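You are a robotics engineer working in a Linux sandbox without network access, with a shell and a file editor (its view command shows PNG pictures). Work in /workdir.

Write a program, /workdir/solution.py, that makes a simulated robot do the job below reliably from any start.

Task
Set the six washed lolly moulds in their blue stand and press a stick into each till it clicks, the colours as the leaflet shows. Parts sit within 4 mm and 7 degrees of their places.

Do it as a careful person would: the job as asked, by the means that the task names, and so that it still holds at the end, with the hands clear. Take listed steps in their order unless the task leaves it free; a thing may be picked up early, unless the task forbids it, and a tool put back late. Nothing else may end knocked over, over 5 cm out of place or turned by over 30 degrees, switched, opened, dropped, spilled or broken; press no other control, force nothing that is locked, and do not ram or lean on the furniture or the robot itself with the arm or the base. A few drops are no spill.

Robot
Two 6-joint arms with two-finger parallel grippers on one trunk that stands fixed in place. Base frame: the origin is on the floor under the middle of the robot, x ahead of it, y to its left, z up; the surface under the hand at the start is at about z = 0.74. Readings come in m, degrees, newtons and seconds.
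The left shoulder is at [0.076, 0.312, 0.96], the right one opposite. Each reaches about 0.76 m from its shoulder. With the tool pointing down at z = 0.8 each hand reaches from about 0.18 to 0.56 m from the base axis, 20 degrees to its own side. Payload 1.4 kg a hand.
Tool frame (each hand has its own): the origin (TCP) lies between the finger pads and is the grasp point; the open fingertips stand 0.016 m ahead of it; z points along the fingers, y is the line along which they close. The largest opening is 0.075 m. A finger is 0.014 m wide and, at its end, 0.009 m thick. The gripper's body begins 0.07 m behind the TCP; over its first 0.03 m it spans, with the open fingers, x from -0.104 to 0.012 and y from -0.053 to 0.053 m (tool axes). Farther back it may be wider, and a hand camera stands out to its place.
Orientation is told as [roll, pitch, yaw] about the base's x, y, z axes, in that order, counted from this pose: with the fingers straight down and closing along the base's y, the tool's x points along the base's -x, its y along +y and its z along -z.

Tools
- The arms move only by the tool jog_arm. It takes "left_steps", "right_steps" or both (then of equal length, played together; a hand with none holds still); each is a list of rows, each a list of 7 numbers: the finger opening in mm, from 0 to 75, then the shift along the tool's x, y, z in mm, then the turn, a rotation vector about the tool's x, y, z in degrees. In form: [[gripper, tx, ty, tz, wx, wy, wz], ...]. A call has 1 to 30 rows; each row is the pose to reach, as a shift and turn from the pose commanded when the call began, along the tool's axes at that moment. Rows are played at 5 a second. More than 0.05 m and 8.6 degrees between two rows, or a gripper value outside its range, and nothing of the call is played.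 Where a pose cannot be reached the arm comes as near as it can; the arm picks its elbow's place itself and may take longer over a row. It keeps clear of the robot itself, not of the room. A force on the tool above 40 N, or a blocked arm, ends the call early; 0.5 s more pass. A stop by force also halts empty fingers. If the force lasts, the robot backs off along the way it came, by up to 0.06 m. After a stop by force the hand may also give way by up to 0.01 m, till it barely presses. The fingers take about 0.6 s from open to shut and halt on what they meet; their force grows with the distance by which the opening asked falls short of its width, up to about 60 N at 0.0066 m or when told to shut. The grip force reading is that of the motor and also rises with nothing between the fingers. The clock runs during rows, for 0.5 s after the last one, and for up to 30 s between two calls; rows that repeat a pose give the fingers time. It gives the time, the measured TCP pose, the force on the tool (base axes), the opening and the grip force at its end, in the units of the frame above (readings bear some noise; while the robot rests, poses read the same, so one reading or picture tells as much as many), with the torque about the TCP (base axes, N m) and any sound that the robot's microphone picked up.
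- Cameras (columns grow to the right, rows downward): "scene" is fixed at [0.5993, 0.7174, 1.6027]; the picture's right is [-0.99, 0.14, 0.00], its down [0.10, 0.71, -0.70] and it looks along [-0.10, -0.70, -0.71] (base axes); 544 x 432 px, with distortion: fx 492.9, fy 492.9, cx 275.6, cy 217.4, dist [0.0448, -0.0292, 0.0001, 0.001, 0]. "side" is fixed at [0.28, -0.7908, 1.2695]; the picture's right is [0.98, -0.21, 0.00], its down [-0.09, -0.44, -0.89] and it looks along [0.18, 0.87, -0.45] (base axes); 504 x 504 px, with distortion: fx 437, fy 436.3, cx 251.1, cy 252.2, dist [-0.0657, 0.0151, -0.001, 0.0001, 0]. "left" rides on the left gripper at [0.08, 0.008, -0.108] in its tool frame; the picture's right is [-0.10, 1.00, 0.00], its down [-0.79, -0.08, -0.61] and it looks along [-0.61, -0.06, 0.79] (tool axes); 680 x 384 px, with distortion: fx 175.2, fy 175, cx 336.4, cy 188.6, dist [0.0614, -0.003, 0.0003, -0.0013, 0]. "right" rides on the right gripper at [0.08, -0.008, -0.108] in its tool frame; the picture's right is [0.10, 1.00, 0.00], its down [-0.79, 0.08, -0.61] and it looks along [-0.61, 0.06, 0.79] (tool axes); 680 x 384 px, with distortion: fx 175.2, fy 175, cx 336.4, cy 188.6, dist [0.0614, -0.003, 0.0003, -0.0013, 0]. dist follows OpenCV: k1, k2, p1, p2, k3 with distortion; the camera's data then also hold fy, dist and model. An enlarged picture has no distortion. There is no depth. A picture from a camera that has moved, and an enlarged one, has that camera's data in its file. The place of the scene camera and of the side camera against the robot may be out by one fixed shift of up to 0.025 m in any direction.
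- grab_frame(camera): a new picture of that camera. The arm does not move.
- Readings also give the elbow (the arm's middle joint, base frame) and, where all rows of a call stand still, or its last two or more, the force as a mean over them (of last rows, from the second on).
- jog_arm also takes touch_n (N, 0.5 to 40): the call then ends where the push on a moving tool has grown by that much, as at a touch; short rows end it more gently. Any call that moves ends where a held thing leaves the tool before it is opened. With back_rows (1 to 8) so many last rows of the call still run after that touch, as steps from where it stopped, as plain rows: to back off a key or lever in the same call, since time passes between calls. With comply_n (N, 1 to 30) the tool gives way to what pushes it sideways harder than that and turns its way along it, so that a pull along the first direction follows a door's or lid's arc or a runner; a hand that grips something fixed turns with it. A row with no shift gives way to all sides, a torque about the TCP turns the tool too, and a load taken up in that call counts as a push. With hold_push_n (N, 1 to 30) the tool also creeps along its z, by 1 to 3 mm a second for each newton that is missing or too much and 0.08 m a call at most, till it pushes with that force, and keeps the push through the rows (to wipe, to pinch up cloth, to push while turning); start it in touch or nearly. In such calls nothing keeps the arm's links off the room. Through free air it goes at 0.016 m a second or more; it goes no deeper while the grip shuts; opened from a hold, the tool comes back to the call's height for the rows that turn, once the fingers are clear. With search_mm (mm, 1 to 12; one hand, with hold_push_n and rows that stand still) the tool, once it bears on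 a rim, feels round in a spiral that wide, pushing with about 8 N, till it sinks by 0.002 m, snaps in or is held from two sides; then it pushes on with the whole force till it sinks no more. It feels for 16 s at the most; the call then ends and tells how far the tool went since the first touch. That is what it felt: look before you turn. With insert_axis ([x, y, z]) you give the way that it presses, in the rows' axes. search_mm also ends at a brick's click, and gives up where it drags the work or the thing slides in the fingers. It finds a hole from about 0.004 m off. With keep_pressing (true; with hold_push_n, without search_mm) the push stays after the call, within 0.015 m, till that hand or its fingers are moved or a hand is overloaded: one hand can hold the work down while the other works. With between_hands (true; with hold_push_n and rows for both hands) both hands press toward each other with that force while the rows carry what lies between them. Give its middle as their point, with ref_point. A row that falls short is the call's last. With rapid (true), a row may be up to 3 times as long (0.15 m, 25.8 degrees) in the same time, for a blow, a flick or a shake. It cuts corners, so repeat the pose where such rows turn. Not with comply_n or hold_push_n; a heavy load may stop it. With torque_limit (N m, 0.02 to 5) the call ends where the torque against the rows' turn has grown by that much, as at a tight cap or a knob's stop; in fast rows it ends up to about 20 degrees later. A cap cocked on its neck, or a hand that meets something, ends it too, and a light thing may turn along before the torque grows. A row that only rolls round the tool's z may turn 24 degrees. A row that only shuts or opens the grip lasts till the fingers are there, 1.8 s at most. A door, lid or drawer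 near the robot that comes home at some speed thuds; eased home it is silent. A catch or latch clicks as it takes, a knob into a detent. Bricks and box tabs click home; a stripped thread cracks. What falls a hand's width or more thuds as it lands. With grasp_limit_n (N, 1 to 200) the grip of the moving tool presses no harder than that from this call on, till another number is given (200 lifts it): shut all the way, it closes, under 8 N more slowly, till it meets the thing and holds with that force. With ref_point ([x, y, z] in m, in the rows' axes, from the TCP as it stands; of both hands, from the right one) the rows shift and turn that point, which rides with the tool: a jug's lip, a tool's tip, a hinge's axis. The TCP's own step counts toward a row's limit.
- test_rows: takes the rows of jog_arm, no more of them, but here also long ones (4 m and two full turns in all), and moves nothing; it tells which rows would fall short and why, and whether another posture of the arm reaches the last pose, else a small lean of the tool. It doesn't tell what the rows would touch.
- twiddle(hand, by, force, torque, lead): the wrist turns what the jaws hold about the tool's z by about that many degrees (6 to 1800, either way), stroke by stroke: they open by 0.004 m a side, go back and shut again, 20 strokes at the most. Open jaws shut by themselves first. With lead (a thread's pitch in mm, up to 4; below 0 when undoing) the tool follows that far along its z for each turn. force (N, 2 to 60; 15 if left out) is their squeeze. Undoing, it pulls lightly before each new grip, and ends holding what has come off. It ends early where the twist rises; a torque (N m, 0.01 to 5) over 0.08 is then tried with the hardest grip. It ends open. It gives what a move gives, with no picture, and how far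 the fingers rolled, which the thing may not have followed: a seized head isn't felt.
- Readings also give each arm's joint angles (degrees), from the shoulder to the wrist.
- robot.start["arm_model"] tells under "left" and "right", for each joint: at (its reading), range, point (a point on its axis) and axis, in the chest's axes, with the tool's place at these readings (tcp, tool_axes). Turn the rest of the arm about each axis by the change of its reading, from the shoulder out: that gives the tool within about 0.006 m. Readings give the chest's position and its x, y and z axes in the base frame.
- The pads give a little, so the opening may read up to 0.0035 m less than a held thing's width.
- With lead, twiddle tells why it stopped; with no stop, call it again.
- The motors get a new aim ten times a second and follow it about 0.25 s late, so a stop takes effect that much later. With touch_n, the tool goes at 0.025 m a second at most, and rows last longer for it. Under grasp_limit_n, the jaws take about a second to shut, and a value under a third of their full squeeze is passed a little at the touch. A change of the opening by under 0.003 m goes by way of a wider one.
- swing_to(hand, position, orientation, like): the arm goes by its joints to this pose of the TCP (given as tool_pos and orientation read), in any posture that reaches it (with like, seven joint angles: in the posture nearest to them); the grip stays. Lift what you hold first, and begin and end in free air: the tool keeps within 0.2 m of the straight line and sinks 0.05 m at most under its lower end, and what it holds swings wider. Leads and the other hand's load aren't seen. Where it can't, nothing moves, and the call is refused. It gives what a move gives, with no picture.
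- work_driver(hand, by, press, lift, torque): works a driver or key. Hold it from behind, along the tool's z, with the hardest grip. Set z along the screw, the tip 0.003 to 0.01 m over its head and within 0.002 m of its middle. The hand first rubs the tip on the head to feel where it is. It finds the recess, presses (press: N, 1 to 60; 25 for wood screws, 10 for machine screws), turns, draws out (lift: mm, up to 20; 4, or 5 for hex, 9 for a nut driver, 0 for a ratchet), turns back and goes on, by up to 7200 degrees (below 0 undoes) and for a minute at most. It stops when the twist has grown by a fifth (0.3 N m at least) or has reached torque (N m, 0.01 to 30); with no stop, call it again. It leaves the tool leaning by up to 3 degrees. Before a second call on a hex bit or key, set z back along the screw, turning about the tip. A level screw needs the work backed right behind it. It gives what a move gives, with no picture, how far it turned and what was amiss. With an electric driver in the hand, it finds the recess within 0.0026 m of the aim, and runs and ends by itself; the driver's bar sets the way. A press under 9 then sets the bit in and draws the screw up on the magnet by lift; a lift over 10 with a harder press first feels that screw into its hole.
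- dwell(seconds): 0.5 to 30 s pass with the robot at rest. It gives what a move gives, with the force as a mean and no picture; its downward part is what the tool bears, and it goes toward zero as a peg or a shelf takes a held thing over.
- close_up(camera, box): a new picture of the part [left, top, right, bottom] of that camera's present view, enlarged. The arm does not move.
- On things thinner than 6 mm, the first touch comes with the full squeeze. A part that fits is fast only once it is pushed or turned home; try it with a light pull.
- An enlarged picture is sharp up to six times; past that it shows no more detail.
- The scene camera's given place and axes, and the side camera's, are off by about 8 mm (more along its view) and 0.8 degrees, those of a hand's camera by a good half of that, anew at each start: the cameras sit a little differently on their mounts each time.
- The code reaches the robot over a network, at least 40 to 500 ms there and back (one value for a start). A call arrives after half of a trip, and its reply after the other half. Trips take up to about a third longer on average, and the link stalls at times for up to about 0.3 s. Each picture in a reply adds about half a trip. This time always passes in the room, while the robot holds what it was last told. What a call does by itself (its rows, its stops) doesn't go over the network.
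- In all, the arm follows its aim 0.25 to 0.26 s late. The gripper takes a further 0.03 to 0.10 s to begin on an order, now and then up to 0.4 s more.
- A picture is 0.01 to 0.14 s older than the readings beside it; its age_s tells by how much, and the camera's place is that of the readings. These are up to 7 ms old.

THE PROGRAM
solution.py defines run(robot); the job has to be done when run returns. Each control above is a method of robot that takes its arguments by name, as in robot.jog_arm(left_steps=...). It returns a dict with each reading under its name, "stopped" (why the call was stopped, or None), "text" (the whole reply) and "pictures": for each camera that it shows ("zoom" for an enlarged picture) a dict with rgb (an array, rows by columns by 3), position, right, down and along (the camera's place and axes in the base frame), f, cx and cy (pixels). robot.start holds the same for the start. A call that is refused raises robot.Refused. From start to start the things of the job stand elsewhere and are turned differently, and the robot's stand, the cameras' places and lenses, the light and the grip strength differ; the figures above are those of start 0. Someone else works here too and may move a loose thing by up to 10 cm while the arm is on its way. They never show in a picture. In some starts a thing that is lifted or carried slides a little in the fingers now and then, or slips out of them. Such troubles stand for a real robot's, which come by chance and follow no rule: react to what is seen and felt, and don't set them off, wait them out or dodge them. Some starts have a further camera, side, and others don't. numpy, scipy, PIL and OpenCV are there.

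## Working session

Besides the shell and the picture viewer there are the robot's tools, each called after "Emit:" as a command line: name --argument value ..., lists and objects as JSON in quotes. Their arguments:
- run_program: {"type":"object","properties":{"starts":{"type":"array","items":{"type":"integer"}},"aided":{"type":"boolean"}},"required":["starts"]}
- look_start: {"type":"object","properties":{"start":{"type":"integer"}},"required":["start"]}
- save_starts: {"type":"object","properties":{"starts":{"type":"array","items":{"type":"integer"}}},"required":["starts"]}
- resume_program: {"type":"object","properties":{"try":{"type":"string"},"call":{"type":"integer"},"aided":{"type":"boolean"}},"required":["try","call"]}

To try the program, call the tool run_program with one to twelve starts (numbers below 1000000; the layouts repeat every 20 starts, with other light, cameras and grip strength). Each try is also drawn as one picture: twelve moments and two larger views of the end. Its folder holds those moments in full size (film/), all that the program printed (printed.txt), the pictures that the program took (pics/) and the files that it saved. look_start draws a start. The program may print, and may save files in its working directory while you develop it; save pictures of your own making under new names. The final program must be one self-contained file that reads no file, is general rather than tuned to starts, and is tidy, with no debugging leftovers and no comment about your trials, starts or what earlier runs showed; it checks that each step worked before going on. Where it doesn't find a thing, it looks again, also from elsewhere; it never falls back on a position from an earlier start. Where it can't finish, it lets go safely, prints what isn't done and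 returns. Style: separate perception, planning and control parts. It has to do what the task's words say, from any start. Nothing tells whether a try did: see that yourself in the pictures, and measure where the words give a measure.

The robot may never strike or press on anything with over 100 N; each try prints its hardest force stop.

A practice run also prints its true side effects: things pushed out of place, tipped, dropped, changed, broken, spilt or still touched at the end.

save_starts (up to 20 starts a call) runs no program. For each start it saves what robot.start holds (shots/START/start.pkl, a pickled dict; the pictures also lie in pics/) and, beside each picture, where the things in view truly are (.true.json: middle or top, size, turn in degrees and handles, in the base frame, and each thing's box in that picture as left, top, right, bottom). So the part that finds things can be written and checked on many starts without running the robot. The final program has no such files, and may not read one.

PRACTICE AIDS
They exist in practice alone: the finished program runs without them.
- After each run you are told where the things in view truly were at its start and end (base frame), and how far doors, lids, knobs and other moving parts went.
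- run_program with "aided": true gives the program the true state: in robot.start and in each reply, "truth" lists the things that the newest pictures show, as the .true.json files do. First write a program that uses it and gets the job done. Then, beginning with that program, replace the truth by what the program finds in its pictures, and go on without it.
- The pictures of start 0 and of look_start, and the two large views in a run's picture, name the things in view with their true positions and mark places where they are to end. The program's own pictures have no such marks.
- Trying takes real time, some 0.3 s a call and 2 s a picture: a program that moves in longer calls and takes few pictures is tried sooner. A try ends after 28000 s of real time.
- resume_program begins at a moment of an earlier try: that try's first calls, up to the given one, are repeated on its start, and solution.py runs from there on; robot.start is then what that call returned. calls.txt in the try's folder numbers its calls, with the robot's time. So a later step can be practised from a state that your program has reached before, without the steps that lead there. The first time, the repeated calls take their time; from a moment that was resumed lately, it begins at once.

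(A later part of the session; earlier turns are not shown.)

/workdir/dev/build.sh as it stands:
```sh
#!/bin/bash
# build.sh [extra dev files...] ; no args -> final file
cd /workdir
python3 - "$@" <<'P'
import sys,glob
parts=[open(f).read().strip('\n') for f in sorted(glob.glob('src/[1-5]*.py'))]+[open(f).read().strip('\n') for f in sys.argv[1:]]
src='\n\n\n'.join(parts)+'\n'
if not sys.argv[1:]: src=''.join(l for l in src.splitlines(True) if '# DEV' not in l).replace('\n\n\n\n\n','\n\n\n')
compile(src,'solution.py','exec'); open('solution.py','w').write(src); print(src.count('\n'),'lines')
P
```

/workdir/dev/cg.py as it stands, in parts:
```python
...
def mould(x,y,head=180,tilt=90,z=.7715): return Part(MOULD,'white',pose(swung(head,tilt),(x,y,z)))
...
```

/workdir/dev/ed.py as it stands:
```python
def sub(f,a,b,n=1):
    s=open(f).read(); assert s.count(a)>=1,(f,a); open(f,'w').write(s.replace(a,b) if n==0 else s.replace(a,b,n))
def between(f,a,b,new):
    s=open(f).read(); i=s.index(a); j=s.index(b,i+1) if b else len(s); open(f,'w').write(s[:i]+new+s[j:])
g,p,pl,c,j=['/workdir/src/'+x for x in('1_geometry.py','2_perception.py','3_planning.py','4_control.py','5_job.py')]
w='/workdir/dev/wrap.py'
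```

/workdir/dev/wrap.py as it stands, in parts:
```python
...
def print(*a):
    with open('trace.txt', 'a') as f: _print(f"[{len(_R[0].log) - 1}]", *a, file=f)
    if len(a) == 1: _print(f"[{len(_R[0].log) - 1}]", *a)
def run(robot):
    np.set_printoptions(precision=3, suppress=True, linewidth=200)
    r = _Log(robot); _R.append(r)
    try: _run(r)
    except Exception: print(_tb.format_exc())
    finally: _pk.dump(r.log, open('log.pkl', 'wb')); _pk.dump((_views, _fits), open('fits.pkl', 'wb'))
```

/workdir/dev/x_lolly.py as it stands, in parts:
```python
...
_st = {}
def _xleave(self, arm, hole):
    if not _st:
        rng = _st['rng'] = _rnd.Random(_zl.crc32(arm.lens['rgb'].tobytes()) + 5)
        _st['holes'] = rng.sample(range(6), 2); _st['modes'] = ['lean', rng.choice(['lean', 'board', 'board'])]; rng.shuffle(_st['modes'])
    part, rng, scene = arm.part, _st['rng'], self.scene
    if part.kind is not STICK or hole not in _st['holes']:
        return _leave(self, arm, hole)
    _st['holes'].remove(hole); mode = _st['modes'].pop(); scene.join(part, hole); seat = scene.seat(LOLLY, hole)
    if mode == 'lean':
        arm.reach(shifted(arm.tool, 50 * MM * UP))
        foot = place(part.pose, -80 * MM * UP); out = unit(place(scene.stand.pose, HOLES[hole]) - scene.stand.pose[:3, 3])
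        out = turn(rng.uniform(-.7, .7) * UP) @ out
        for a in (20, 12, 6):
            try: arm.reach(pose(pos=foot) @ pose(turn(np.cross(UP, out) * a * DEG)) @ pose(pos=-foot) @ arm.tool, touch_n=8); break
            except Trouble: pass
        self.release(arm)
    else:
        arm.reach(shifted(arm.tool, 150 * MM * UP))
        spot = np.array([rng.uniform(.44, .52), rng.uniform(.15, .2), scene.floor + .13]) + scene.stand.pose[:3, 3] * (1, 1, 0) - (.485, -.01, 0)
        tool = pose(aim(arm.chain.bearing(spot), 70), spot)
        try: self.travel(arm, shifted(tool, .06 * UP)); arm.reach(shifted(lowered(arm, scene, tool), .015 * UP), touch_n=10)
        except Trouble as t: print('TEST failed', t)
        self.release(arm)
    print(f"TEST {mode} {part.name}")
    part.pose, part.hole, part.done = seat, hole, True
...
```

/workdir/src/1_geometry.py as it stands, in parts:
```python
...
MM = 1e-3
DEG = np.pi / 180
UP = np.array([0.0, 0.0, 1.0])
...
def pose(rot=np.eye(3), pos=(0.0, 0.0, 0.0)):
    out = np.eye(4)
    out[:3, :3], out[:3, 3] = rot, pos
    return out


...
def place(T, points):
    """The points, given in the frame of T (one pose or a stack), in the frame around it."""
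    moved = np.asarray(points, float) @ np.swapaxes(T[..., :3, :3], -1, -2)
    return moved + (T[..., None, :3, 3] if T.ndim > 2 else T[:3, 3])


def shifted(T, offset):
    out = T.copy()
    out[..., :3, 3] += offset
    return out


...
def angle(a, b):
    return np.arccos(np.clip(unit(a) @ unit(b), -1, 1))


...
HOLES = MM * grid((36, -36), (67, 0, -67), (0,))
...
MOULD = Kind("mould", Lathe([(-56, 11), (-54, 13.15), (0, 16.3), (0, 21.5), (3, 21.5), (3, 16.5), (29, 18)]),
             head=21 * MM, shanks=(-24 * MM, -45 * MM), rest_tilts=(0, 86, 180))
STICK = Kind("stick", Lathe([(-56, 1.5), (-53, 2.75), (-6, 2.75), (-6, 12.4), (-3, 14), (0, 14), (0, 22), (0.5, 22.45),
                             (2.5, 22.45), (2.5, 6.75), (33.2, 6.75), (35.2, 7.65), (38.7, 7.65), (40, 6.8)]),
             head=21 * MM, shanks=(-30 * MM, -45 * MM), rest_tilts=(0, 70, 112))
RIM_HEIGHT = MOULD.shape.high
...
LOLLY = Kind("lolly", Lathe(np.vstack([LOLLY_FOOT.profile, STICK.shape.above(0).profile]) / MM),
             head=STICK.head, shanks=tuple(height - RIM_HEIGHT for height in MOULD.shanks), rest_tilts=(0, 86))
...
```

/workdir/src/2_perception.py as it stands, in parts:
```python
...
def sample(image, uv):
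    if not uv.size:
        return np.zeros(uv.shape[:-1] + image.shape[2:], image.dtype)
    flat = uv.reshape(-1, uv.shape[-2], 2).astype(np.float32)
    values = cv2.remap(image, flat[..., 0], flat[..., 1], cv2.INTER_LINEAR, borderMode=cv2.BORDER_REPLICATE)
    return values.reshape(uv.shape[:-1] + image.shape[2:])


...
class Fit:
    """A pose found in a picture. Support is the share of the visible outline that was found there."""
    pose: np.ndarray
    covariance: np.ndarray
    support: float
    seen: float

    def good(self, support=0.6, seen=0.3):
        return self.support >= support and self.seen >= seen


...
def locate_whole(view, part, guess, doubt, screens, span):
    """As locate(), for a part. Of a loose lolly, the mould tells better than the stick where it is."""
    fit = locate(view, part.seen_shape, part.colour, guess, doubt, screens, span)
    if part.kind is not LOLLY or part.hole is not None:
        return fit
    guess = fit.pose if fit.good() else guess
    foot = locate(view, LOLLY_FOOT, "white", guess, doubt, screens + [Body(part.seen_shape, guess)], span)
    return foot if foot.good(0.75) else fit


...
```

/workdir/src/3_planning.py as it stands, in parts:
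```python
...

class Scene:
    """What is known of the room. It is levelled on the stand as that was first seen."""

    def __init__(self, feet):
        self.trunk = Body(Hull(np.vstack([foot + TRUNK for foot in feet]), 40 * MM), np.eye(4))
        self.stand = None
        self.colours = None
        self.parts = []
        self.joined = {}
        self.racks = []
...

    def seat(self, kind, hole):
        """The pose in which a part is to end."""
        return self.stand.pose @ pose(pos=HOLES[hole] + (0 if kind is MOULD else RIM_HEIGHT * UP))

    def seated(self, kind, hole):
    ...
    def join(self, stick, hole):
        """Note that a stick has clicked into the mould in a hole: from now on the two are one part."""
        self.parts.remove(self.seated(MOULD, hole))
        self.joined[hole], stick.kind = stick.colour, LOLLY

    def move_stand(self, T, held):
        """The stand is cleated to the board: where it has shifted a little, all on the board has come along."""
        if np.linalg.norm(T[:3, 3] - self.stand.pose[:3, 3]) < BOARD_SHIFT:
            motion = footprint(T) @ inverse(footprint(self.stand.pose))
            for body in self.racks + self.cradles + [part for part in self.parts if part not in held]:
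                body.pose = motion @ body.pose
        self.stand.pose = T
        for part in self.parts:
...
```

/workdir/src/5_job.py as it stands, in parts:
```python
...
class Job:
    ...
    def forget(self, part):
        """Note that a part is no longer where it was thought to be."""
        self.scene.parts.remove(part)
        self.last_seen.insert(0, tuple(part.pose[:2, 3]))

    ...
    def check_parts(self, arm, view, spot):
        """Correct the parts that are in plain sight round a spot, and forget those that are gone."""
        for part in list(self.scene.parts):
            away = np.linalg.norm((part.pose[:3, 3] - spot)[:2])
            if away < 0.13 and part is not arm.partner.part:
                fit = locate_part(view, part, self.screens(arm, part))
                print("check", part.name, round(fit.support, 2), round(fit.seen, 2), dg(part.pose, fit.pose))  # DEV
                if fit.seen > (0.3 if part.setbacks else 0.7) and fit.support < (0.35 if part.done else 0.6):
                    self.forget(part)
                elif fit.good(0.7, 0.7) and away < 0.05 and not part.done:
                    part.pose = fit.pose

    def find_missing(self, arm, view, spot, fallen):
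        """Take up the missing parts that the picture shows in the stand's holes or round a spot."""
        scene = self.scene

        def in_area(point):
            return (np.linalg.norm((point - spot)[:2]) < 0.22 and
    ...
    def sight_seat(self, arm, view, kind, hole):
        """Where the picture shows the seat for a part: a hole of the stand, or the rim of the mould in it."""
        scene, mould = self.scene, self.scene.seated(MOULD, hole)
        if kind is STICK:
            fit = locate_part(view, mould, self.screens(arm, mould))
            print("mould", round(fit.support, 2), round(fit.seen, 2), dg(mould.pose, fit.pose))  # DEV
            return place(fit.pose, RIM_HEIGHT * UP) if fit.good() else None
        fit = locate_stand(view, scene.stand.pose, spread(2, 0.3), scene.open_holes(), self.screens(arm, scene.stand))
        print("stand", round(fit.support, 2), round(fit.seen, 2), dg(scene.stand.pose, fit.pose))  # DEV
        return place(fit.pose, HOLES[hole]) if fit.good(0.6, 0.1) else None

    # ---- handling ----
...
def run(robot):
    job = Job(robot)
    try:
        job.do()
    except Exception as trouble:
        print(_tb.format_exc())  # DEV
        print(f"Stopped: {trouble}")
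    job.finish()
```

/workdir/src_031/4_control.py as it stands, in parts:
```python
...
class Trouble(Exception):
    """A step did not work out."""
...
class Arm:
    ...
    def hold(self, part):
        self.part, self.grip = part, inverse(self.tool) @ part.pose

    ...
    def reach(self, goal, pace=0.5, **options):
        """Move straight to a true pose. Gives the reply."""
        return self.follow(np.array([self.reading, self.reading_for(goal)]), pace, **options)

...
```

Emit:
run_program --starts '[100,101,102,103,104,105]' --aided true

```text
start 100: the program ran to its end; ended at 920 s after 531 calls; force stops 0; side effects: none; picture: runs/036_start100/film.png
truly, at the start (base frame, m): lolly mould middle [0.583, 0.325, 0.771], turned -90.0 degrees; lolly mould middle [0.583, 0.25, 0.771], turned -90.0 degrees; lolly mould middle [0.583, 0.175, 0.771], turned -90.0 degrees; lolly mould middle [0.413, 0.325, 0.771], turned -90.0 degrees; lolly mould middle [0.413, 0.25, 0.771], turned -90.0 degrees; lolly mould middle [0.413, 0.175, 0.771], turned -90.0 degrees; lolly stick middle [0.405, -0.31, 0.802], turned -90.0 degrees; lolly stick middle [0.405, -0.21, 0.802], turned -90.0 degrees; lolly stick middle [0.485, -0.31, 0.802], turned -90.0 degrees; lolly stick middle [0.565, -0.21, 0.802], turned -90.0 degrees; lolly stick middle [0.565, -0.31, 0.802], turned -90.0 degrees; lolly stick middle [0.485, -0.21, 0.802], turned -90.0 degrees; mould stand middle [0.485, -0.01, 0.783], turned -90.0 degrees; wooden draining board middle [0.505, -0.01, 0.771], turned -90.0 degrees
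truly, at the end (base frame, m): lolly mould middle [0.451, 0.055, 0.803], turned 151.0 degrees; lolly mould middle [0.588, 0.03, 0.793], turned 132.0 degrees; lolly mould middle [0.523, -0.012, 0.803], turned 146.0 degrees; lolly mould middle [0.45, -0.012, 0.803], turned 128.0 degrees; lolly mould middle [0.522, 0.055, 0.803], turned -134.0 degrees; lolly mould middle [0.522, -0.079, 0.803], turned 131.0 degrees; lolly stick middle [0.522, 0.055, 0.838], turned -36.0 degrees; lolly stick middle [0.523, -0.012, 0.838], turned -100.0 degrees; lolly stick middle [0.522, -0.079, 0.838], turned -108.0 degrees; lolly stick middle [0.451, 0.055, 0.838], turned -38.0 degrees; lolly stick middle [0.45, -0.012, 0.838], turned -78.0 degrees; lolly stick middle [0.418, -0.148, 0.775], turned -105.0 degrees
[112] back middle mould: the fingers did not close on the white mould
[387] TEST board orange lolly
[441] TEST lean green lolly
[454] front right lolly: the left arm was stopped: stopped in row 3 (left hand): the force on the tool changed by as much as was asked; the commanded pose now lies on the row's line, as far along as the tool got
[490] front right lolly: the orange lolly has slid in the fingers
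[493] front right lolly: the orange lolly has slid in the fingers
[496] front right lolly: the orange lolly has slid in the fingers
[508] front right lolly: no hand can get at the orange lolly
[512] front right lolly: no hand can get at the orange lolly
[516] front right lolly: no hand can get at the orange lolly
[520] front right lolly: no hand can get at the orange lolly
[524] front right lolly: no hand can get at the orange lolly
[528] front right lolly: no hand can get at the orange lolly
[531] Not done: front right lolly

start 101: the program ran to its end; ended at 2034 s after 900 calls; force stops 0; side effects: none; picture: runs/036_start101/film.png
truly, at the start (base frame, m): lolly mould middle [0.583, 0.325, 0.771], turned -90.0 degrees; lolly mould middle [0.583, 0.25, 0.771], turned -90.0 degrees; lolly mould middle [0.583, 0.175, 0.771], turned -90.0 degrees; lolly mould middle [0.413, 0.325, 0.771], turned -90.0 degrees; lolly mould middle [0.413, 0.25, 0.771], turned -90.0 degrees; lolly mould middle [0.413, 0.175, 0.771], turned -90.0 degrees; lolly stick middle [0.405, -0.31, 0.802], turned -90.0 degrees; lolly stick middle [0.405, -0.21, 0.802], turned -90.0 degrees; lolly stick middle [0.485, -0.31, 0.802], turned -90.0 degrees; lolly stick middle [0.565, -0.21, 0.802], turned -90.0 degrees; lolly stick middle [0.565, -0.31, 0.802], turned -90.0 degrees; lolly stick middle [0.485, -0.21, 0.802], turned -90.0 degrees; mould stand middle [0.485, -0.01, 0.783], turned -90.0 degrees; wooden draining board middle [0.505, -0.01, 0.771], turned -90.0 degrees
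truly, at the end (base frame, m): lolly mould middle [0.451, 0.056, 0.803], turned 147.0 degrees; lolly mould middle [0.449, -0.076, 0.803], turned 146.0 degrees; lolly mould middle [0.523, -0.009, 0.803], turned 142.0 degrees; lolly mould middle [0.451, -0.011, 0.803], turned 127.0 degrees; lolly mould middle [0.665, 0.046, 0.769], turned -104.0 degrees; lolly mould middle [0.521, -0.077, 0.803], turned 137.0 degrees; lolly stick middle [0.466, 0.126, 0.774], turned -94.0 degrees; lolly stick middle [0.523, -0.009, 0.838], turned -52.0 degrees; lolly stick middle [0.521, -0.077, 0.838], turned -75.0 degrees; lolly stick middle [0.451, 0.056, 0.838], turned -56.0 degrees; lolly stick middle [0.451, -0.011, 0.838], turned -75.0 degrees; lolly stick middle [0.449, -0.076, 0.838], turned -68.0 degrees; mould stand middle [0.485, -0.01, 0.783], turned -90.0 degrees; wooden draining board middle [0.505, -0.01, 0.771], turned -90.0 degrees
ine 1668, in survey_stand
    self.survey(*self.scene.stand.pose[:2, 3], 0.2)
    ~~~~~~~~~~~^^^^^^^^^^^^^^^^^^^^^^^^^^^^^^^^^^^^
  File "solution.py", line 1659, in survey
    if not self.face(arm, spot + beyond, distance, OTHER_SIDES[self.attempt % len(OTHER_SIDES)], 12):
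           ~~~~~~~~~^^^^^^^^^^^^^^^^^^^^^^^^^^^^^^^^^^^^^^^^^^^^^^^^^^^^^^^^^^^^^^^^^^^^^^^^^^^^^^^^
  File "solution.py", line 1529, in face
    self.go_alone(arm, goal)
    ~~~~~~~~~~~~~^^^^^^^^^^^
  File "solution.py", line 1522, in go_alone
    self.park(arm.partner)
    ~~~~~~~~~^^^^^^^^^^^^^
  File "solution.py", line 1518, in park
    self.travel(arm, goal)
    ~~~~~~~~~~~^^^^^^^^^^^
  File "solution.py", line 1513, in travel
    arm.travel(route)
    ~~~~~~~~~~^^^^^^^
  File "solution.py", line 1403, in travel
    self.check(self.follow(self.chain.read(np.vstack([self.q, route]))[0], rest=rest))
               ~~~~~~~~~~~^^^^^^^^^^^^^^^^^^^^^^^^^^^^^^^^^^^^^^^^^^^^^^^^^^^^^^^^^^^
  File "solution.py", line 1366, in follow
    reply = self.play(path[first:first + ROWS_PER_CALL], **options)
  File "solution.py", line 1343, in play
    reply = self.robot.jog_arm(**{f"{self.side}_steps": rows.round(3).tolist()}, **options)
  File "solution.py", line 2037, in call
    if len(s.log) > 900: raise SystemError('call cap')
                         ^^^^^^^^^^^^^^^^^^^^^^^^^^^^^
SystemError: call cap

[900] Stopped: call cap
[900] Traceback (most recent call last):
  File "solution.py", line 2076, in run
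    try: _run(r)
         ~~~~^^^
  File "solution.py", line 1989, in run
    job.finish()
    ~~~~~~~~~~^^
  File "solution.py", line 1975, in finish
    self.park(arm)
    ~~~~~~~~~^^^^^
  File "solution.py", line 1518, in park
    self.travel(arm, goal)
    ~~~~~~~~~~~^^^^^^^^^^^
  File "solution.py", line 1513, in travel
    arm.travel(route)
    ~~~~~~~~~~^^^^^^^
  File "solution.py", line 1403, in travel
    self.check(self.follow(self.chain.read(np.vstack([self.q, route]))[0], rest=rest))
               ~~~~~~~~~~~^^^^^^^^^^^^^^^^^^^^^^^^^^^^^^^^^^^^^^^^^^^^^^^^^^^^^^^^^^^
  File "solution.py", line 1366, in follow
    reply = self.play(path[first:first + ROWS_PER_CALL], **options)
  File "solution.py", line 1343, in play
    reply = self.robot.jog_arm(**{f"{self.side}_steps": rows.round(3).tolist()}, **options)
  File "solution.py", line 2037, in call
    if len(s.log) > 900: raise SystemError('call cap')
                         ^^^^^^^^^^^^^^^^^^^^^^^^^^^^^
SystemError: call cap

start 102: the program ran to its end; ended at 1557 s after 888 calls; force stops 1, the hardest at 40 N; side effects: none; picture: runs/036_start102/film.png
truly, at the start (base frame, m): lolly mould middle [0.583, 0.325, 0.771], turned -90.0 degrees; lolly mould middle [0.583, 0.25, 0.771], turned -90.0 degrees; lolly mould middle [0.583, 0.175, 0.771], turned -90.0 degrees; lolly mould middle [0.413, 0.325, 0.771], turned -90.0 degrees; lolly mould middle [0.413, 0.25, 0.771], turned -90.0 degrees; lolly mould middle [0.413, 0.175, 0.771], turned -90.0 degrees; lolly stick middle [0.405, -0.31, 0.802], turned -90.0 degrees; lolly stick middle [0.405, -0.21, 0.802], turned -90.0 degrees; lolly stick middle [0.485, -0.31, 0.802], turned -90.0 degrees; lolly stick middle [0.565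, -0.21, 0.802], turned -90.0 degrees; lolly stick middle [0.565, -0.31, 0.802], turned -90.0 degrees; lolly stick middle [0.485, -0.21, 0.802], turned -90.0 degrees; mould stand middle [0.485, -0.01, 0.783], turned -90.0 degrees; wooden draining board middle [0.505, -0.01, 0.771], turned -90.0 degrees
truly, at the end (base frame, m): lolly mould middle [0.45, 0.067, 0.808], turned 134.0 degrees; lolly mould middle [0.448, -0.066, 0.804], turned 134.0 degrees; lolly mould middle [0.521, -0.001, 0.807], turned 134.0 degrees; lolly mould middle [0.449, 0.001, 0.806], turned 164.0 degrees; lolly mould middle [0.662, -0.043, 0.769], turned 83.0 degrees; lolly mould middle [0.522, -0.069, 0.805], turned 136.0 degrees; lolly stick middle [0.411, 0.28, 0.774], turned 157.0 degrees; lolly stick middle [0.521, -0.002, 0.842], turned -109.0 degrees; lolly stick middle [0.521, -0.07, 0.84], turned -43.0 degrees; lolly stick middle [0.45, 0.066, 0.844], turned -108.0 degrees; lolly stick middle [0.449, 0.0, 0.842], turned -95.0 degrees; lolly stick middle [0.448, -0.067, 0.84], turned -37.0 degrees
[346] back left stick: a pose is out of the right arm's reach
[380] TEST lean orange lolly
[442] back left lolly: the left arm has no clear way
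[443] back left lolly: the left arm has no clear way
[444] back left lolly: the left arm has no clear way
[445] back left lolly: the left arm has no clear way
[446] back left lolly: the left arm has no clear way
[447] back left lolly: the left arm has no clear way
[448] back left lolly: the left arm has no clear way
[483] back left lolly: the red lolly has slid in the fingers
[523] back left lolly: the red lolly has slid in the fingers
[539] back left lolly: the red lolly is not where it was expected
[557] back left lolly: the fingers did not close on the red lolly
[574] back left lolly: the fingers did not close on the red lolly
[592] back left lolly: the fingers did not close on the red lolly
[609] back left lolly: the fingers did not close on the red lolly
[627] back left lolly: the fingers did not close on the red lolly
[646] back left lolly: the fingers did not close on the red lolly
[664] back left lolly: the fingers did not close on the red lolly
[680] back left lolly: the fingers did not close on the red lolly
[697] back left lolly: the fingers did not close on the red lolly
[714] back left lolly: the fingers did not close on the red lolly
[732] back left lolly: the fingers did not close on the red lolly
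[749] back left lolly: the fingers did not close on the red lolly
[765] back left lolly: the fingers did not close on the red lolly
[780] back left lolly: the fingers did not close on the red lolly
[798] back left lolly: the fingers did not close on the red lolly
[814] back left lolly: the fingers did not close on the red lolly
[831] back left lolly: the fingers did not close on the red lolly
[848] back left lolly: the fingers did not close on the red lolly
[866] back left lolly: the fingers did not close on the red lolly
[884] back left lolly: the fingers did not close on the red lolly
[888] Not done: back left lolly

start 103: the program ran to its end; ended at 937 s after 520 calls; force stops 0; side effects: none; picture: runs/036_start103/film.png
truly, at the start (base frame, m): lolly mould middle [0.583, 0.325, 0.771], turned -90.0 degrees; lolly mould middle [0.583, 0.25, 0.771], turned -90.0 degrees; lolly mould middle [0.583, 0.175, 0.771], turned -90.0 degrees; lolly mould middle [0.413, 0.325, 0.771], turned -90.0 degrees; lolly mould middle [0.413, 0.25, 0.771], turned -90.0 degrees; lolly mould middle [0.413, 0.175, 0.771], turned -90.0 degrees; lolly stick middle [0.405, -0.31, 0.802], turned -90.0 degrees; lolly stick middle [0.405, -0.21, 0.802], turned -90.0 degrees; lolly stick middle [0.485, -0.31, 0.802], turned -90.0 degrees; lolly stick middle [0.565, -0.21, 0.802], turned -90.0 degrees; lolly stick middle [0.565, -0.31, 0.802], turned -90.0 degrees; lolly stick middle [0.485, -0.21, 0.802], turned -90.0 degrees; mould stand middle [0.485, -0.01, 0.783], turned -90.0 degrees; wooden draining board middle [0.505, -0.01, 0.771], turned -90.0 degrees
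truly, at the end (base frame, m): lolly mould middle [0.455, 0.056, 0.808], turned 163.0 degrees; lolly mould middle [0.447, -0.075, 0.804], turned 134.0 degrees; lolly mould middle [0.523, -0.009, 0.806], turned -137.0 degrees; lolly mould middle [0.45, -0.008, 0.806], turned 165.0 degrees; lolly mould middle [0.548, 0.121, 0.771], turned 80.0 degrees; lolly mould middle [0.521, -0.077, 0.805], turned 133.0 degrees; lolly stick middle [0.583, 0.113, 0.772], turned -104.0 degrees; lolly stick middle [0.523, -0.01, 0.842], turned -97.0 degrees; lolly stick middle [0.521, -0.078, 0.84], turned -80.0 degrees; lolly stick middle [0.455, 0.055, 0.843], turned -40.0 degrees; lolly stick middle [0.449, -0.009, 0.842], turned -65.0 degrees; lolly stick middle [0.447, -0.076, 0.84], turned -76.0 degrees
[320] TEST lean yellow lolly
[347] TEST board red lolly
[444] back left lolly: the red lolly has slid in the fingers
[447] back left lolly: the red lolly has slid in the fingers
[454] back left lolly: the seat for the red lolly is not where it was expected
[488] back left lolly: no loose red lolly was found
[501] back left lolly: no hand can get at the red lolly
[505] back left lolly: no hand can get at the red lolly
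[509] back left lolly: no hand can get at the red lolly
[513] back left lolly: no hand can get at the red lolly
[517] back left lolly: no hand can get at the red lolly
[520] Not done: back left lolly

start 104: the program ran to its end; ended at 1717 s after 791 calls; force stops 0; side effects: none; picture: runs/036_start104/film.png
truly, at the start (base frame, m): lolly mould middle [0.583, 0.325, 0.771], turned -90.0 degrees; lolly mould middle [0.583, 0.25, 0.771], turned -90.0 degrees; lolly mould middle [0.583, 0.175, 0.771], turned -90.0 degrees; lolly mould middle [0.413, 0.325, 0.771], turned -90.0 degrees; lolly mould middle [0.413, 0.25, 0.771], turned -90.0 degrees; lolly mould middle [0.413, 0.175, 0.771], turned -90.0 degrees; lolly stick middle [0.405, -0.31, 0.802], turned -90.0 degrees; lolly stick middle [0.405, -0.21, 0.802], turned -90.0 degrees; lolly stick middle [0.485, -0.31, 0.802], turned -90.0 degrees; lolly stick middle [0.565, -0.21, 0.802], turned -90.0 degrees; lolly stick middle [0.565, -0.31, 0.802], turned -90.0 degrees; lolly stick middle [0.485, -0.21, 0.802], turned -90.0 degrees
truly, at the end (base frame, m): lolly mould middle [0.451, 0.056, 0.803], turned 157.0 degrees; lolly mould middle [0.535, 0.219, 0.771], turned 70.0 degrees; lolly mould middle [0.52, -0.01, 0.803], turned 44.0 degrees; lolly mould middle [0.448, -0.01, 0.803], turned 149.0 degrees; lolly mould middle [0.522, 0.056, 0.803], turned 137.0 degrees; lolly mould middle [0.521, -0.078, 0.803], turned 130.0 degrees; lolly stick middle [0.522, 0.056, 0.838], turned -60.0 degrees; lolly stick middle [0.52, -0.01, 0.838], turned -55.0 degrees; lolly stick middle [0.521, -0.078, 0.838], turned -80.0 degrees; lolly stick middle [0.451, 0.056, 0.838], turned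 -43.0 degrees; lolly stick middle [0.448, -0.01, 0.838], turned -42.0 degrees; lolly stick middle [0.568, 0.205, 0.772], turned -110.0 degrees
[95] back middle mould: the left arm was stopped: stopped in row 8 (left hand): the held thing left the tool; the commanded pose is now the measured one
[402] TEST board orange lolly
[432] TEST lean pink lolly
[493] front right lolly: the orange lolly has slid in the fingers
[496] front right lolly: the orange lolly has slid in the fingers
[499] front right lolly: the orange lolly has slid in the fingers
[539] front right lolly: the orange lolly has slid in the fingers
[580] front right lolly: the orange lolly has slid in the fingers
[617] front right lolly: no loose orange lolly was found
[652] front right lolly: the orange lolly has slid in the fingers
[655] front right lolly: the orange lolly has slid in the fingers
[658] front right lolly: the orange lolly has slid in the fingers
[684] front right lolly: the orange lolly has slid in the fingers
[721] front right lolly: no loose orange lolly was found
[754] front right lolly: no loose orange lolly was found
[788] front right lolly: no loose orange lolly was found
[791] Not done: front right lolly

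start 105: the program ran to its end; ended at 1677 s after 900 calls; force stops 0; side effects: none; picture: runs/036_start105/film.png
truly, at the start (base frame, m): lolly mould middle [0.583, 0.325, 0.771], turned -90.0 degrees; lolly mould middle [0.583, 0.25, 0.771], turned -90.0 degrees; lolly mould middle [0.583, 0.175, 0.771], turned -90.0 degrees; lolly mould middle [0.413, 0.325, 0.771], turned -90.0 degrees; lolly mould middle [0.413, 0.25, 0.771], turned -90.0 degrees; lolly mould middle [0.413, 0.175, 0.771], turned -90.0 degrees; lolly stick middle [0.405, -0.31, 0.802], turned -90.0 degrees; lolly stick middle [0.405, -0.21, 0.802], turned -90.0 degrees; lolly stick middle [0.485, -0.31, 0.802], turned -90.0 degrees; lolly stick middle [0.565, -0.21, 0.802], turned -90.0 degrees; lolly stick middle [0.565, -0.31, 0.802], turned -90.0 degrees; lolly stick middle [0.485, -0.21, 0.802], turned -90.0 degrees
truly, at the end (base frame, m): lolly mould middle [0.449, 0.058, 0.803], turned 121.0 degrees; lolly mould middle [0.449, -0.075, 0.803], turned -155.0 degrees; lolly mould middle [0.647, 0.08, 0.793], turned -1.0 degrees; lolly mould middle [0.45, -0.009, 0.803], turned -143.0 degrees; lolly mould middle [0.522, 0.059, 0.803], turned 135.0 degrees; lolly mould middle [0.521, -0.078, 0.803], turned 132.0 degrees; lolly stick middle [0.522, 0.059, 0.838], turned -32.0 degrees; lolly stick middle [0.45, 0.166, 0.774], turned 152.0 degrees; lolly stick middle [0.521, -0.078, 0.838], turned -76.0 degrees; lolly stick middle [0.449, 0.058, 0.838], turned -61.0 degrees; lolly stick middle [0.45, -0.009, 0.838], turned -70.0 degrees; lolly stick middle [0.449, -0.075, 0.838], turned -48.0 degrees; mould stand middle [0.486, -0.01, 0.783], turned -90.0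 degrees; wooden draining board middle [0.505, -0.01, 0.771], turned -90.0 degrees
5] back middle lolly: the fingers did not close on the yellow lolly
[900] Traceback (most recent call last):
  File "solution.py", line 1985, in run
    job.do()
    ~~~~~~^^
  File "solution.py", line 1962, in do
    self.fill(kind, hole)
    ~~~~~~~~~^^^^^^^^^^^^
  File "solution.py", line 1945, in fill
    return self.advance(kind, hole)
           ~~~~~~~~~~~~^^^^^^^^^^^^
  File "solution.py", line 1917, in advance
    arm = self.grip(part, hole)
  File "solution.py", line 1785, in grip
    self.go_alone(arm, backed(goal))
    ~~~~~~~~~~~~~^^^^^^^^^^^^^^^^^^^
  File "solution.py", line 1523, in go_alone
    self.travel(arm, goal)
    ~~~~~~~~~~~^^^^^^^^^^^
  File "solution.py", line 1513, in travel
    arm.travel(route)
    ~~~~~~~~~~^^^^^^^
  File "solution.py", line 1403, in travel
    self.check(self.follow(self.chain.read(np.vstack([self.q, route]))[0], rest=rest))
               ~~~~~~~~~~~^^^^^^^^^^^^^^^^^^^^^^^^^^^^^^^^^^^^^^^^^^^^^^^^^^^^^^^^^^^
  File "solution.py", line 1366, in follow
    reply = self.play(path[first:first + ROWS_PER_CALL], **options)
  File "solution.py", line 1343, in play
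    reply = self.robot.jog_arm(**{f"{self.side}_steps": rows.round(3).tolist()}, **options)
  File "solution.py", line 2037, in call
    if len(s.log) > 900: raise SystemError('call cap')
                         ^^^^^^^^^^^^^^^^^^^^^^^^^^^^^
SystemError: call cap

[900] Stopped: call cap
[900] Traceback (most recent call last):
  File "solution.py", line 2076, in run
    try: _run(r)
         ~~~~^^^
  File "solution.py", line 1989, in run
    job.finish()
    ~~~~~~~~~~^^
  File "solution.py", line 1975, in finish
    self.park(arm)
    ~~~~~~~~~^^^^^
  File "solution.py", line 1518, in park
    self.travel(arm, goal)
    ~~~~~~~~~~~^^^^^^^^^^^
  File "solution.py", line 1513, in travel
    arm.travel(route)
    ~~~~~~~~~~^^^^^^^
  File "solution.py", line 1403, in travel
    self.check(self.follow(self.chain.read(np.vstack([self.q, route]))[0], rest=rest))
               ~~~~~~~~~~~^^^^^^^^^^^^^^^^^^^^^^^^^^^^^^^^^^^^^^^^^^^^^^^^^^^^^^^^^^^
  File "solution.py", line 1366, in follow
    reply = self.play(path[first:first + ROWS_PER_CALL], **options)
  File "solution.py", line 1343, in play
    reply = self.robot.jog_arm(**{f"{self.side}_steps": rows.round(3).tolist()}, **options)
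  File "solution.py", line 2037, in call
    if len(s.log) > 900: raise SystemError('call cap')
                         ^^^^^^^^^^^^^^^^^^^^^^^^^^^^^
SystemError: call cap
```

```bash
cd /workdir; cp solution_031.py solution.py
```

```text
(no output)
```

```bash
cd /workdir; for s in 100 103 104; do echo "== $s"; sed -n '/TEST/,$p' runs/036_start$s/trace.txt | grep -E "lolly|reply|meet|grip|down" | grep -v "check" | grep -vE "home .* (0\.[7-9]|1\.0)|snap" | cut -c1-125 | head -24; done
```

```text
== 100
[387] TEST board orange lolly
[401] grip 0.0129 0.0135 [-6.1  0.7  0.5] [-0.2  0.4 -0.5 -0.   0.4 -0.1]
[427] grip 0.0128 0.0135 [ 0.  -0.1  0.3] [-0.6  0.2 -1.4 -0.1 -0.   0.2]
[439] reply right stopped in row 2 (right hand): the force on the tool changed by as much as was asked; the commanded pose no
[441] TEST lean green lolly
[444] found orange lolly [0.46  0.189 0.77 ] [-0.673 -0.739  0.031] False
[448] pick orange lolly left [ 0.543  0.166 -0.823  0.434  0.172  0.775]
[450] sight orange lolly 1.0 0.79 [-0.6 -0.4  1.2 -0.1  0.1  0. ]
[451] reply left stopped in row 3 (left hand): the force on the tool changed by as much as was asked; the commanded pose now 
[454] front right lolly: the left arm was stopped: stopped in row 3 (left hand): the force on the tool changed by as much as 
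[462] pick orange lolly left [-0.015 -0.016 -1.     0.487  0.229  0.77 ]
[464] sight orange lolly 0.99 0.79 [-0.4 -0.6 -0.2  0.1 -0.1 -0.1]
[472] grip 0.0284 0.0298 [ 0.  -0.3  0.4] [-0.6  0.2 -1.  -0.  -0.   0. ]
[473] meet [ 0.256 -0.722 -0.643  0.516  0.079  0.962] [ 0.716  0.694 -0.072  0.446  0.049  0.961]
[477] sight orange lolly 1.0 0.51 [ 1.4  0.4  1.6 -0.4  1.9  1.1]
[482] reply right None pop 0.0141 [-0.1  0.4  2.2] [0.45  0.049 0.966] []
[485] grip 0.0131 0.0135 [-1.1 -0.3  2. ] [ 0.3 -0.9 -2.4 -0.   0.5  0.3]
[489] reply right None thud 0.013 [-2.7 -1.5  1.1] [ 0.436 -0.077  0.96 ] []
[490] held orange lolly 0.92 0.55 [-0.8  1.8  1.5  0.8  0.3 -0. ]
[490] front right lolly: the orange lolly has slid in the fingers
[493] held orange lolly 0.92 0.54 [ 0.8 -0.6 -1.   0.2 -0.2  0. ]
[493] front right lolly: the orange lolly has slid in the fingers
[496] held orange lolly 0.94 0.54 [ 0.2 -1.2 -0.2 -0.1  0.2 -0. ]
[496] front right lolly: the orange lolly has slid in the fingers
== 103
[320] TEST lean yellow lolly
[332] grip 0.0121 0.0135 [ 3.2 -1.  -0.4] [ 0.6 -0.  -0.4  0.  -0.1  0.2]
[345] reply right stopped in row 5 (right hand): the force on the tool changed by as much as was asked; the commanded pose no
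[347] TEST board red lolly
[360] grip 0.0138 0.0135 [ 0.  -0.4 -0.4] [0.6 0.  1.7 0.1 0.  0.3]
[380] grip 0.0138 0.0135 [-0.8  0.4  0.2] [ 1.3  0.1 -0.2  0.1 -0.5  0. ]
[404] grip 0.0124 0.0135 [-0.8  0.8 -0.2] [-2.8  0.1 -0.7 -0.   0.3  0.3]
[429] found red lolly [0.453 0.159 0.769] [-0.804 -0.594  0.031] False
[431] pick red lolly left [ 0.561  0.05  -0.827  0.417  0.165  0.757]
[433] sight red lolly 1.0 0.79 [ 0.5 -2.4  2.3  0.1 -0.2 -0. ]
[441] grip 0.0121 0.0135 [-7.1  4.6  2. ] [ 4.9 -2.7 -3.7 -1.2 -0.4 -1.1]
[444] held red lolly 0.94 0.81 [ 4.1  1.2  0.4 -0.2 -0.7  0. ]
[444] back left lolly: the red lolly has slid in the fingers
[447] held red lolly 0.97 0.8 [ 0.6 -0.  -0.3 -0.1 -0.   0. ]
[447] back left lolly: the red lolly has slid in the fingers
[450] held red lolly 0.98 0.81 [ 0.4 -0.1 -0.2 -0.1 -0.1  0. ]
[454] back left lolly: the seat for the red lolly is not where it was expected
[488] back left lolly: no loose red lolly was found
[499] found red lolly [0.582 0.117 0.764] [ 0.966 -0.257  0.025] False
[501] back left lolly: no hand can get at the red lolly
[505] back left lolly: no hand can get at the red lolly
[509] back left lolly: no hand can get at the red lolly
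[513] back left lolly: no hand can get at the red lolly
[517] back left lolly: no hand can get at the red lolly
== 104
[402] TEST board orange lolly
[416] grip 0.0131 0.0135 [-0.3 -0.1 -0.5] [-1.1  0.3 -1.4 -0.   0.1 -0.3]
[430] reply right stopped in row 2 (right hand): the force on the tool changed by as much as was asked; the commanded pose no
[432] TEST lean pink lolly
[445] grip 0.0129 0.0135 [-0.2 -0.5  0.8] [-0.2 -0.7 -1.9 -0.1  0.1 -0. ]
[461] found orange lolly [0.513 0.184 0.772] [-0.717 -0.696  0.037] False
[465] pick orange lolly left [ 0.144  0.359 -0.922  0.559  0.213  0.795]
[467] sight orange lolly 0.99 0.74 [-0.9  0.2  1.9 -0.3  0.4 -0. ]
[475] grip 0.0289 0.0298 [-2.3  0.1 -0.1] [ 1.1 -0.3  1.4 -0.4 -0.2 -0.1]
[476] meet [ 0.175 -0.746 -0.643  0.529 -0.003  0.935] [ 0.847  0.502 -0.174  0.454 -0.017  0.94 ]
[480] sight orange lolly 0.94 0.51 [ 1.2  0.8  2.8  0.1 -0.4  0.5]
[488] grip 0.0137 0.0135 [2.2 2.3 0.6] [-0.9 -0.8  0.7 -0.1  0.2 -0. ]
[493] held orange lolly 1.0 0.7 [-0.4 -1.3  0.3  0.2  0.3  0. ]
[493] front right lolly: the orange lolly has slid in the fingers
[496] held orange lolly 0.97 0.7 [ 0.1 -0.4 -0.4  0.  -0.  -0. ]
[496] front right lolly: the orange lolly has slid in the fingers
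[499] held orange lolly 1.0 0.7 [-0.  -0.1 -0.1 -0.1  0.  -0. ]
[499] front right lolly: the orange lolly has slid in the fingers
[511] found orange lolly [0.445 0.162 0.77 ] [-0.666 -0.745  0.033] False
[513] pick orange lolly left [-0.136 -0.154 -0.979  0.482  0.191  0.786]
[515] sight orange lolly 0.94 1.0 [-1.2 -1.2 -0.2  0.3 -0.3 -0.4]
[522] grip 0.0286 0.0298 [-2.  -0.5 -0.5] [-0.4  0.5 -2.1 -0.   0.1 -0.2]
[523] meet [ 0.293 -0.857 -0.423  0.523  0.075  0.981] [ 0.613  0.789 -0.047  0.457  0.035  0.976]
[527] sight orange lolly 1.0 0.52 [ 1.3  3.8  0.7  0.7 -1.2 -1. ]
```

```bash
cd /workdir; PYTHONPATH=dev python3 - <<'E'
from ed import *
sub(p,'''    """A pose found in a picture. Support is the share of the visible outline that was found there."""
    pose: np.ndarray
    covariance: np.ndarray
    support: float
    seen: float
''','''    """A pose found in a picture. Support is the share of the visible outline that was found there.
    Bare means that a lolly's stick was seen without its mould."""
    pose: np.ndarray
    covariance: np.ndarray
    support: float
    seen: float
    bare: bool = False
''')
sub(p,"    return foot if foot.good(0.75) else fit\n","    fit.bare = fit.good() and foot.seen > 0.3 and foot.support < 0.5\n    return foot if foot.good(0.75) else fit\n")
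sub(pl,'''        self.joined[hole], stick.kind = stick.colour, LOLLY

''','''        self.joined[hole], stick.kind = stick.colour, LOLLY

    def split(self, lolly):
        """Note that a lolly has lost its mould."""
        del self.joined[self.colours.index(lolly.colour)]
        lolly.kind = STICK
        self.last_seen.insert(0, tuple(lolly.pose[:2, 3]))

'''.replace("        self.last_seen.insert(0, tuple(lolly.pose[:2, 3]))\n",""))
sub(pl,'''    def seat(self, kind, hole):
        """The pose in which a part is to end."""
        return self.stand.pose @ pose(pos=HOLES[hole] + (0 if kind is MOULD else RIM_HEIGHT * UP))
''','''    def seat(self, kind, hole):
        """The pose in which a part is to end."""
        return self.stand.pose @ pose(pos=seat_in_stand(kind, hole))
''')
sub(pl,"class Scene:\n",'''def seat_in_stand(kind, hole):
    return HOLES[hole] + (0 if kind is MOULD else RIM_HEIGHT * UP)


class Scene:
''')
sub(j,"        return place(fit.pose, HOLES[hole]) if fit.good(0.6, 0.1) else None\n","        return place(fit.pose, seat_in_stand(kind, hole)) if fit.good(0.6, 0.1) else None\n")
sub(j,'''                    self.forget(part)
                elif fit.good(0.7, 0.7) and away < 0.05 and not part.done:
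                    part.pose = fit.pose
''','''                    self.forget(part)
                elif fit.good(0.7, 0.7) and away < 0.05 and not part.done:
                    part.pose = fit.pose
                    if fit.bare:
                        self.scene.split(part)
''')
sub(j,'''            part.pose = fit.pose
            arm.hold(part)
        return fit.good()
''','''            part.pose = fit.pose
            arm.hold(part)
        if fit.bare:
            self.scene.split(part)
            raise Trouble(f"the {part.name} has come out of its mould")
        return fit.good()
''')
sub('dev/x_lolly.py',"_st['holes'] = rng.sample(range(6), 2); _st['modes'] = ['lean', rng.choice(['lean', 'board', 'board'])]; rng.shuffle(_st['modes'])","_st['holes'] = rng.sample(range(6), 4); _st['modes'] = ['lean'] * 3 + [rng.choice(['lean', 'board', 'board'])]; rng.shuffle(_st['modes'])")
sub('dev/x_lolly.py',"arm.reach(shifted(arm.tool, 50 * MM * UP))","arm.reach(shifted(arm.tool, rng.uniform(44, 52) * MM * UP))")
sub('dev/x_lolly.py',"foot = place(part.pose, -80 * MM * UP)","foot = place(scene.stand.pose, HOLES[hole] - 2 * MM * UP)")
sub('dev/x_lolly.py',"for a in (20, 12, 6):","for a in (38, 32, 26, 20, 12):")
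sub('dev/x_lolly.py',"@ arm.tool, touch_n=8); break","@ arm.tool, touch_n=16); break")
sub('dev/x_lolly.py','print(f"TEST {mode} {part.name}")','print(f"TEST {mode} {part.name} {angle(part.pose[:3, 2], UP) / DEG:.0f}")')
sub(w,"    except Exception: print(_tb.format_exc())\n","    except Exception as e: print(repr(e))\n")
sub(j,"        print(_tb.format_exc())  # DEV\n","        print('tb', _tb.format_exc())  # DEV\n")
E
dev/build.sh dev/x_lolly.py dev/wrap.py
```

```text
2095 lines
```

Emit:
run_program --starts '[100,101,103,104]' --aided true

```text
start 100: the program ran to its end; ended at 700 s after 419 calls; force stops 0; side effects: none; picture: runs/037_start100/film.png
truly, at the start (base frame, m): lolly mould middle [0.583, 0.325, 0.771], turned -90.0 degrees; lolly mould middle [0.583, 0.25, 0.771], turned -90.0 degrees; lolly mould middle [0.583, 0.175, 0.771], turned -90.0 degrees; lolly mould middle [0.413, 0.325, 0.771], turned -90.0 degrees; lolly mould middle [0.413, 0.25, 0.771], turned -90.0 degrees; lolly mould middle [0.413, 0.175, 0.771], turned -90.0 degrees; lolly stick middle [0.405, -0.31, 0.802], turned -90.0 degrees; lolly stick middle [0.405, -0.21, 0.802], turned -90.0 degrees; lolly stick middle [0.485, -0.31, 0.802], turned -90.0 degrees; lolly stick middle [0.565, -0.21, 0.802], turned -90.0 degrees; lolly stick middle [0.565, -0.31, 0.802], turned -90.0 degrees; lolly stick middle [0.485, -0.21, 0.802], turned -90.0 degrees; mould stand middle [0.485, -0.01, 0.783], turned -90.0 degrees; wooden draining board middle [0.505, -0.01, 0.771], turned -90.0 degrees
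truly, at the end (base frame, m): lolly mould middle [0.449, 0.057, 0.803], turned 154.0 degrees; lolly mould middle [0.45, -0.077, 0.803], turned 119.0 degrees; lolly mould middle [0.521, -0.012, 0.803], turned 135.0 degrees; lolly mould middle [0.448, -0.011, 0.803], turned 133.0 degrees; lolly mould middle [0.523, 0.055, 0.803], turned -136.0 degrees; lolly mould middle [0.52, -0.077, 0.803], turned 165.0 degrees; lolly stick middle [0.523, 0.055, 0.838], turned -42.0 degrees; lolly stick middle [0.521, -0.012, 0.838], turned -106.0 degrees; lolly stick middle [0.52, -0.077, 0.838], turned -72.0 degrees; lolly stick middle [0.449, 0.057, 0.838], turned -63.0 degrees; lolly stick middle [0.448, -0.011, 0.838], turned -63.0 degrees; lolly stick middle [0.45, -0.077, 0.838], turned -49.0 degrees
[296] TEST lean purple lolly 11
[319] TEST lean yellow lolly 0
[345] TEST lean red lolly 0
[389] TEST lean pink lolly 37
[419] All six moulds stand with their sticks clicked in.

start 101: the program ran to its end; ended at 790 s after 399 calls; force stops 0; side effects: none; picture: runs/037_start101/film.png
truly, at the start (base frame, m): lolly mould middle [0.583, 0.325, 0.771], turned -90.0 degrees; lolly mould middle [0.583, 0.25, 0.771], turned -90.0 degrees; lolly mould middle [0.583, 0.175, 0.771], turned -90.0 degrees; lolly mould middle [0.413, 0.325, 0.771], turned -90.0 degrees; lolly mould middle [0.413, 0.25, 0.771], turned -90.0 degrees; lolly mould middle [0.413, 0.175, 0.771], turned -90.0 degrees; lolly stick middle [0.405, -0.31, 0.802], turned -90.0 degrees; lolly stick middle [0.405, -0.21, 0.802], turned -90.0 degrees; lolly stick middle [0.485, -0.31, 0.802], turned -90.0 degrees; lolly stick middle [0.565, -0.21, 0.802], turned -90.0 degrees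; lolly stick middle [0.565, -0.31, 0.802], turned -90.0 degrees; lolly stick middle [0.485, -0.21, 0.802], turned -90.0 degrees; mould stand middle [0.485, -0.01, 0.783], turned -90.0 degrees; wooden draining board middle [0.505, -0.01, 0.771], turned -90.0 degrees
truly, at the end (base frame, m): lolly mould middle [0.45, 0.056, 0.803], turned -154.0 degrees; lolly mould middle [0.449, -0.078, 0.803], turned -158.0 degrees; lolly mould middle [0.522, -0.011, 0.803], turned 134.0 degrees; lolly mould middle [0.448, -0.009, 0.803], turned 130.0 degrees; lolly mould middle [0.523, 0.058, 0.803], turned 135.0 degrees; lolly mould middle [0.521, -0.077, 0.803], turned 132.0 degrees; lolly stick middle [0.523, 0.058, 0.838], turned -32.0 degrees; lolly stick middle [0.522, -0.011, 0.838], turned -102.0 degrees; lolly stick middle [0.521, -0.077, 0.838], turned -75.0 degrees; lolly stick middle [0.45, 0.056, 0.838], turned -46.0 degrees; lolly stick middle [0.448, -0.009, 0.838], turned -72.0 degrees; lolly stick middle [0.449, -0.078, 0.838], turned -84.0 degrees
[277] TEST lean purple lolly 20
[301] TEST lean yellow lolly 0
[348] TEST lean orange lolly 38
[368] TEST lean pink lolly 38
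[399] All six moulds stand with their sticks clicked in.

start 103: the program ran to its end; ended at 742 s after 435 calls; force stops 0; side effects: none; picture: runs/037_start103/film.png
truly, at the start (base frame, m): lolly mould middle [0.583, 0.325, 0.771], turned -90.0 degrees; lolly mould middle [0.583, 0.25, 0.771], turned -90.0 degrees; lolly mould middle [0.583, 0.175, 0.771], turned -90.0 degrees; lolly mould middle [0.413, 0.325, 0.771], turned -90.0 degrees; lolly mould middle [0.413, 0.25, 0.771], turned -90.0 degrees; lolly mould middle [0.413, 0.175, 0.771], turned -90.0 degrees; lolly stick middle [0.405, -0.31, 0.802], turned -90.0 degrees; lolly stick middle [0.405, -0.21, 0.802], turned -90.0 degrees; lolly stick middle [0.485, -0.31, 0.802], turned -90.0 degrees; lolly stick middle [0.565, -0.21, 0.802], turned -90.0 degrees; lolly stick middle [0.565, -0.31, 0.802], turned -90.0 degrees; lolly stick middle [0.485, -0.21, 0.802], turned -90.0 degrees; mould stand middle [0.485, -0.01, 0.783], turned -90.0 degrees; wooden draining board middle [0.505, -0.01, 0.771], turned -90.0 degrees
truly, at the end (base frame, m): lolly mould middle [0.448, 0.056, 0.803], turned 95.0 degrees; lolly mould middle [0.449, -0.079, 0.803], turned 135.0 degrees; lolly mould middle [0.521, -0.011, 0.803], turned 132.0 degrees; lolly mould middle [0.448, -0.012, 0.803], turned 166.0 degrees; lolly mould middle [0.519, 0.058, 0.803], turned 137.0 degrees; lolly mould middle [0.522, -0.078, 0.803], turned 132.0 degrees; lolly stick middle [0.519, 0.058, 0.838], turned -20.0 degrees; lolly stick middle [0.521, -0.011, 0.838], turned -110.0 degrees; lolly stick middle [0.522, -0.078, 0.838], turned -79.0 degrees; lolly stick middle [0.448, 0.056, 0.838], turned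 -82.0 degrees; lolly stick middle [0.448, -0.012, 0.838], turned -72.0 degrees; lolly stick middle [0.449, -0.079, 0.838], turned -69.0 degrees
[292] TEST lean purple lolly 37
[314] TEST lean yellow lolly 11
[338] TEST lean red lolly 9
[407] TEST lean green lolly 25
[435] All six moulds stand with their sticks clicked in.

start 104: the program ran to its end; ended at 935 s after 487 calls; force stops 0; side effects: none; picture: runs/037_start104/film.png
truly, at the start (base frame, m): lolly mould middle [0.583, 0.325, 0.771], turned -90.0 degrees; lolly mould middle [0.583, 0.25, 0.771], turned -90.0 degrees; lolly mould middle [0.583, 0.175, 0.771], turned -90.0 degrees; lolly mould middle [0.413, 0.325, 0.771], turned -90.0 degrees; lolly mould middle [0.413, 0.25, 0.771], turned -90.0 degrees; lolly mould middle [0.413, 0.175, 0.771], turned -90.0 degrees; lolly stick middle [0.405, -0.31, 0.802], turned -90.0 degrees; lolly stick middle [0.405, -0.21, 0.802], turned -90.0 degrees; lolly stick middle [0.485, -0.31, 0.802], turned -90.0 degrees; lolly stick middle [0.565, -0.21, 0.802], turned -90.0 degrees; lolly stick middle [0.565, -0.31, 0.802], turned -90.0 degrees; lolly stick middle [0.485, -0.21, 0.802], turned -90.0 degrees
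truly, at the end (base frame, m): lolly mould middle [0.45, 0.058, 0.803], turned 145.0 degrees; lolly mould middle [0.451, -0.078, 0.803], turned 132.0 degrees; lolly mould middle [0.523, -0.011, 0.803], turned 133.0 degrees; lolly mould middle [0.45, -0.01, 0.803], turned 66.0 degrees; lolly mould middle [0.521, 0.055, 0.803], turned 132.0 degrees; lolly mould middle [0.52, -0.078, 0.803], turned 139.0 degrees; lolly stick middle [0.521, 0.055, 0.838], turned -69.0 degrees; lolly stick middle [0.523, -0.011, 0.838], turned -103.0 degrees; lolly stick middle [0.52, -0.078, 0.838], turned -63.0 degrees; lolly stick middle [0.45, 0.058, 0.838], turned -37.0 degrees; lolly stick middle [0.45, -0.01, 0.838], turned 153.0 degrees; lolly stick middle [0.451, -0.078, 0.838], turned -45.0 degrees
[291] TEST lean purple lolly 11
[345] TEST lean red lolly 0
[370] TEST lean orange lolly 38
[399] TEST board pink lolly 40
[487] All six moulds stand with their sticks clicked in.
```

```bash
cd /workdir; cp solution_031.py solution.py; for s in 100 101 103 104; do echo "== $s"; grep -E "found .* lolly|pop|thud" runs/037_start$s/trace.txt | cut -c1-100 | head -10; done
```

```text
== 100
== 101
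== 103
[411] found green lolly [0.486 0.094 0.866] [0.475 0.493 0.729] False
== 104
[426] found pink lolly [0.486 0.201 0.774] [-0.97  -0.245  0.009] False
```

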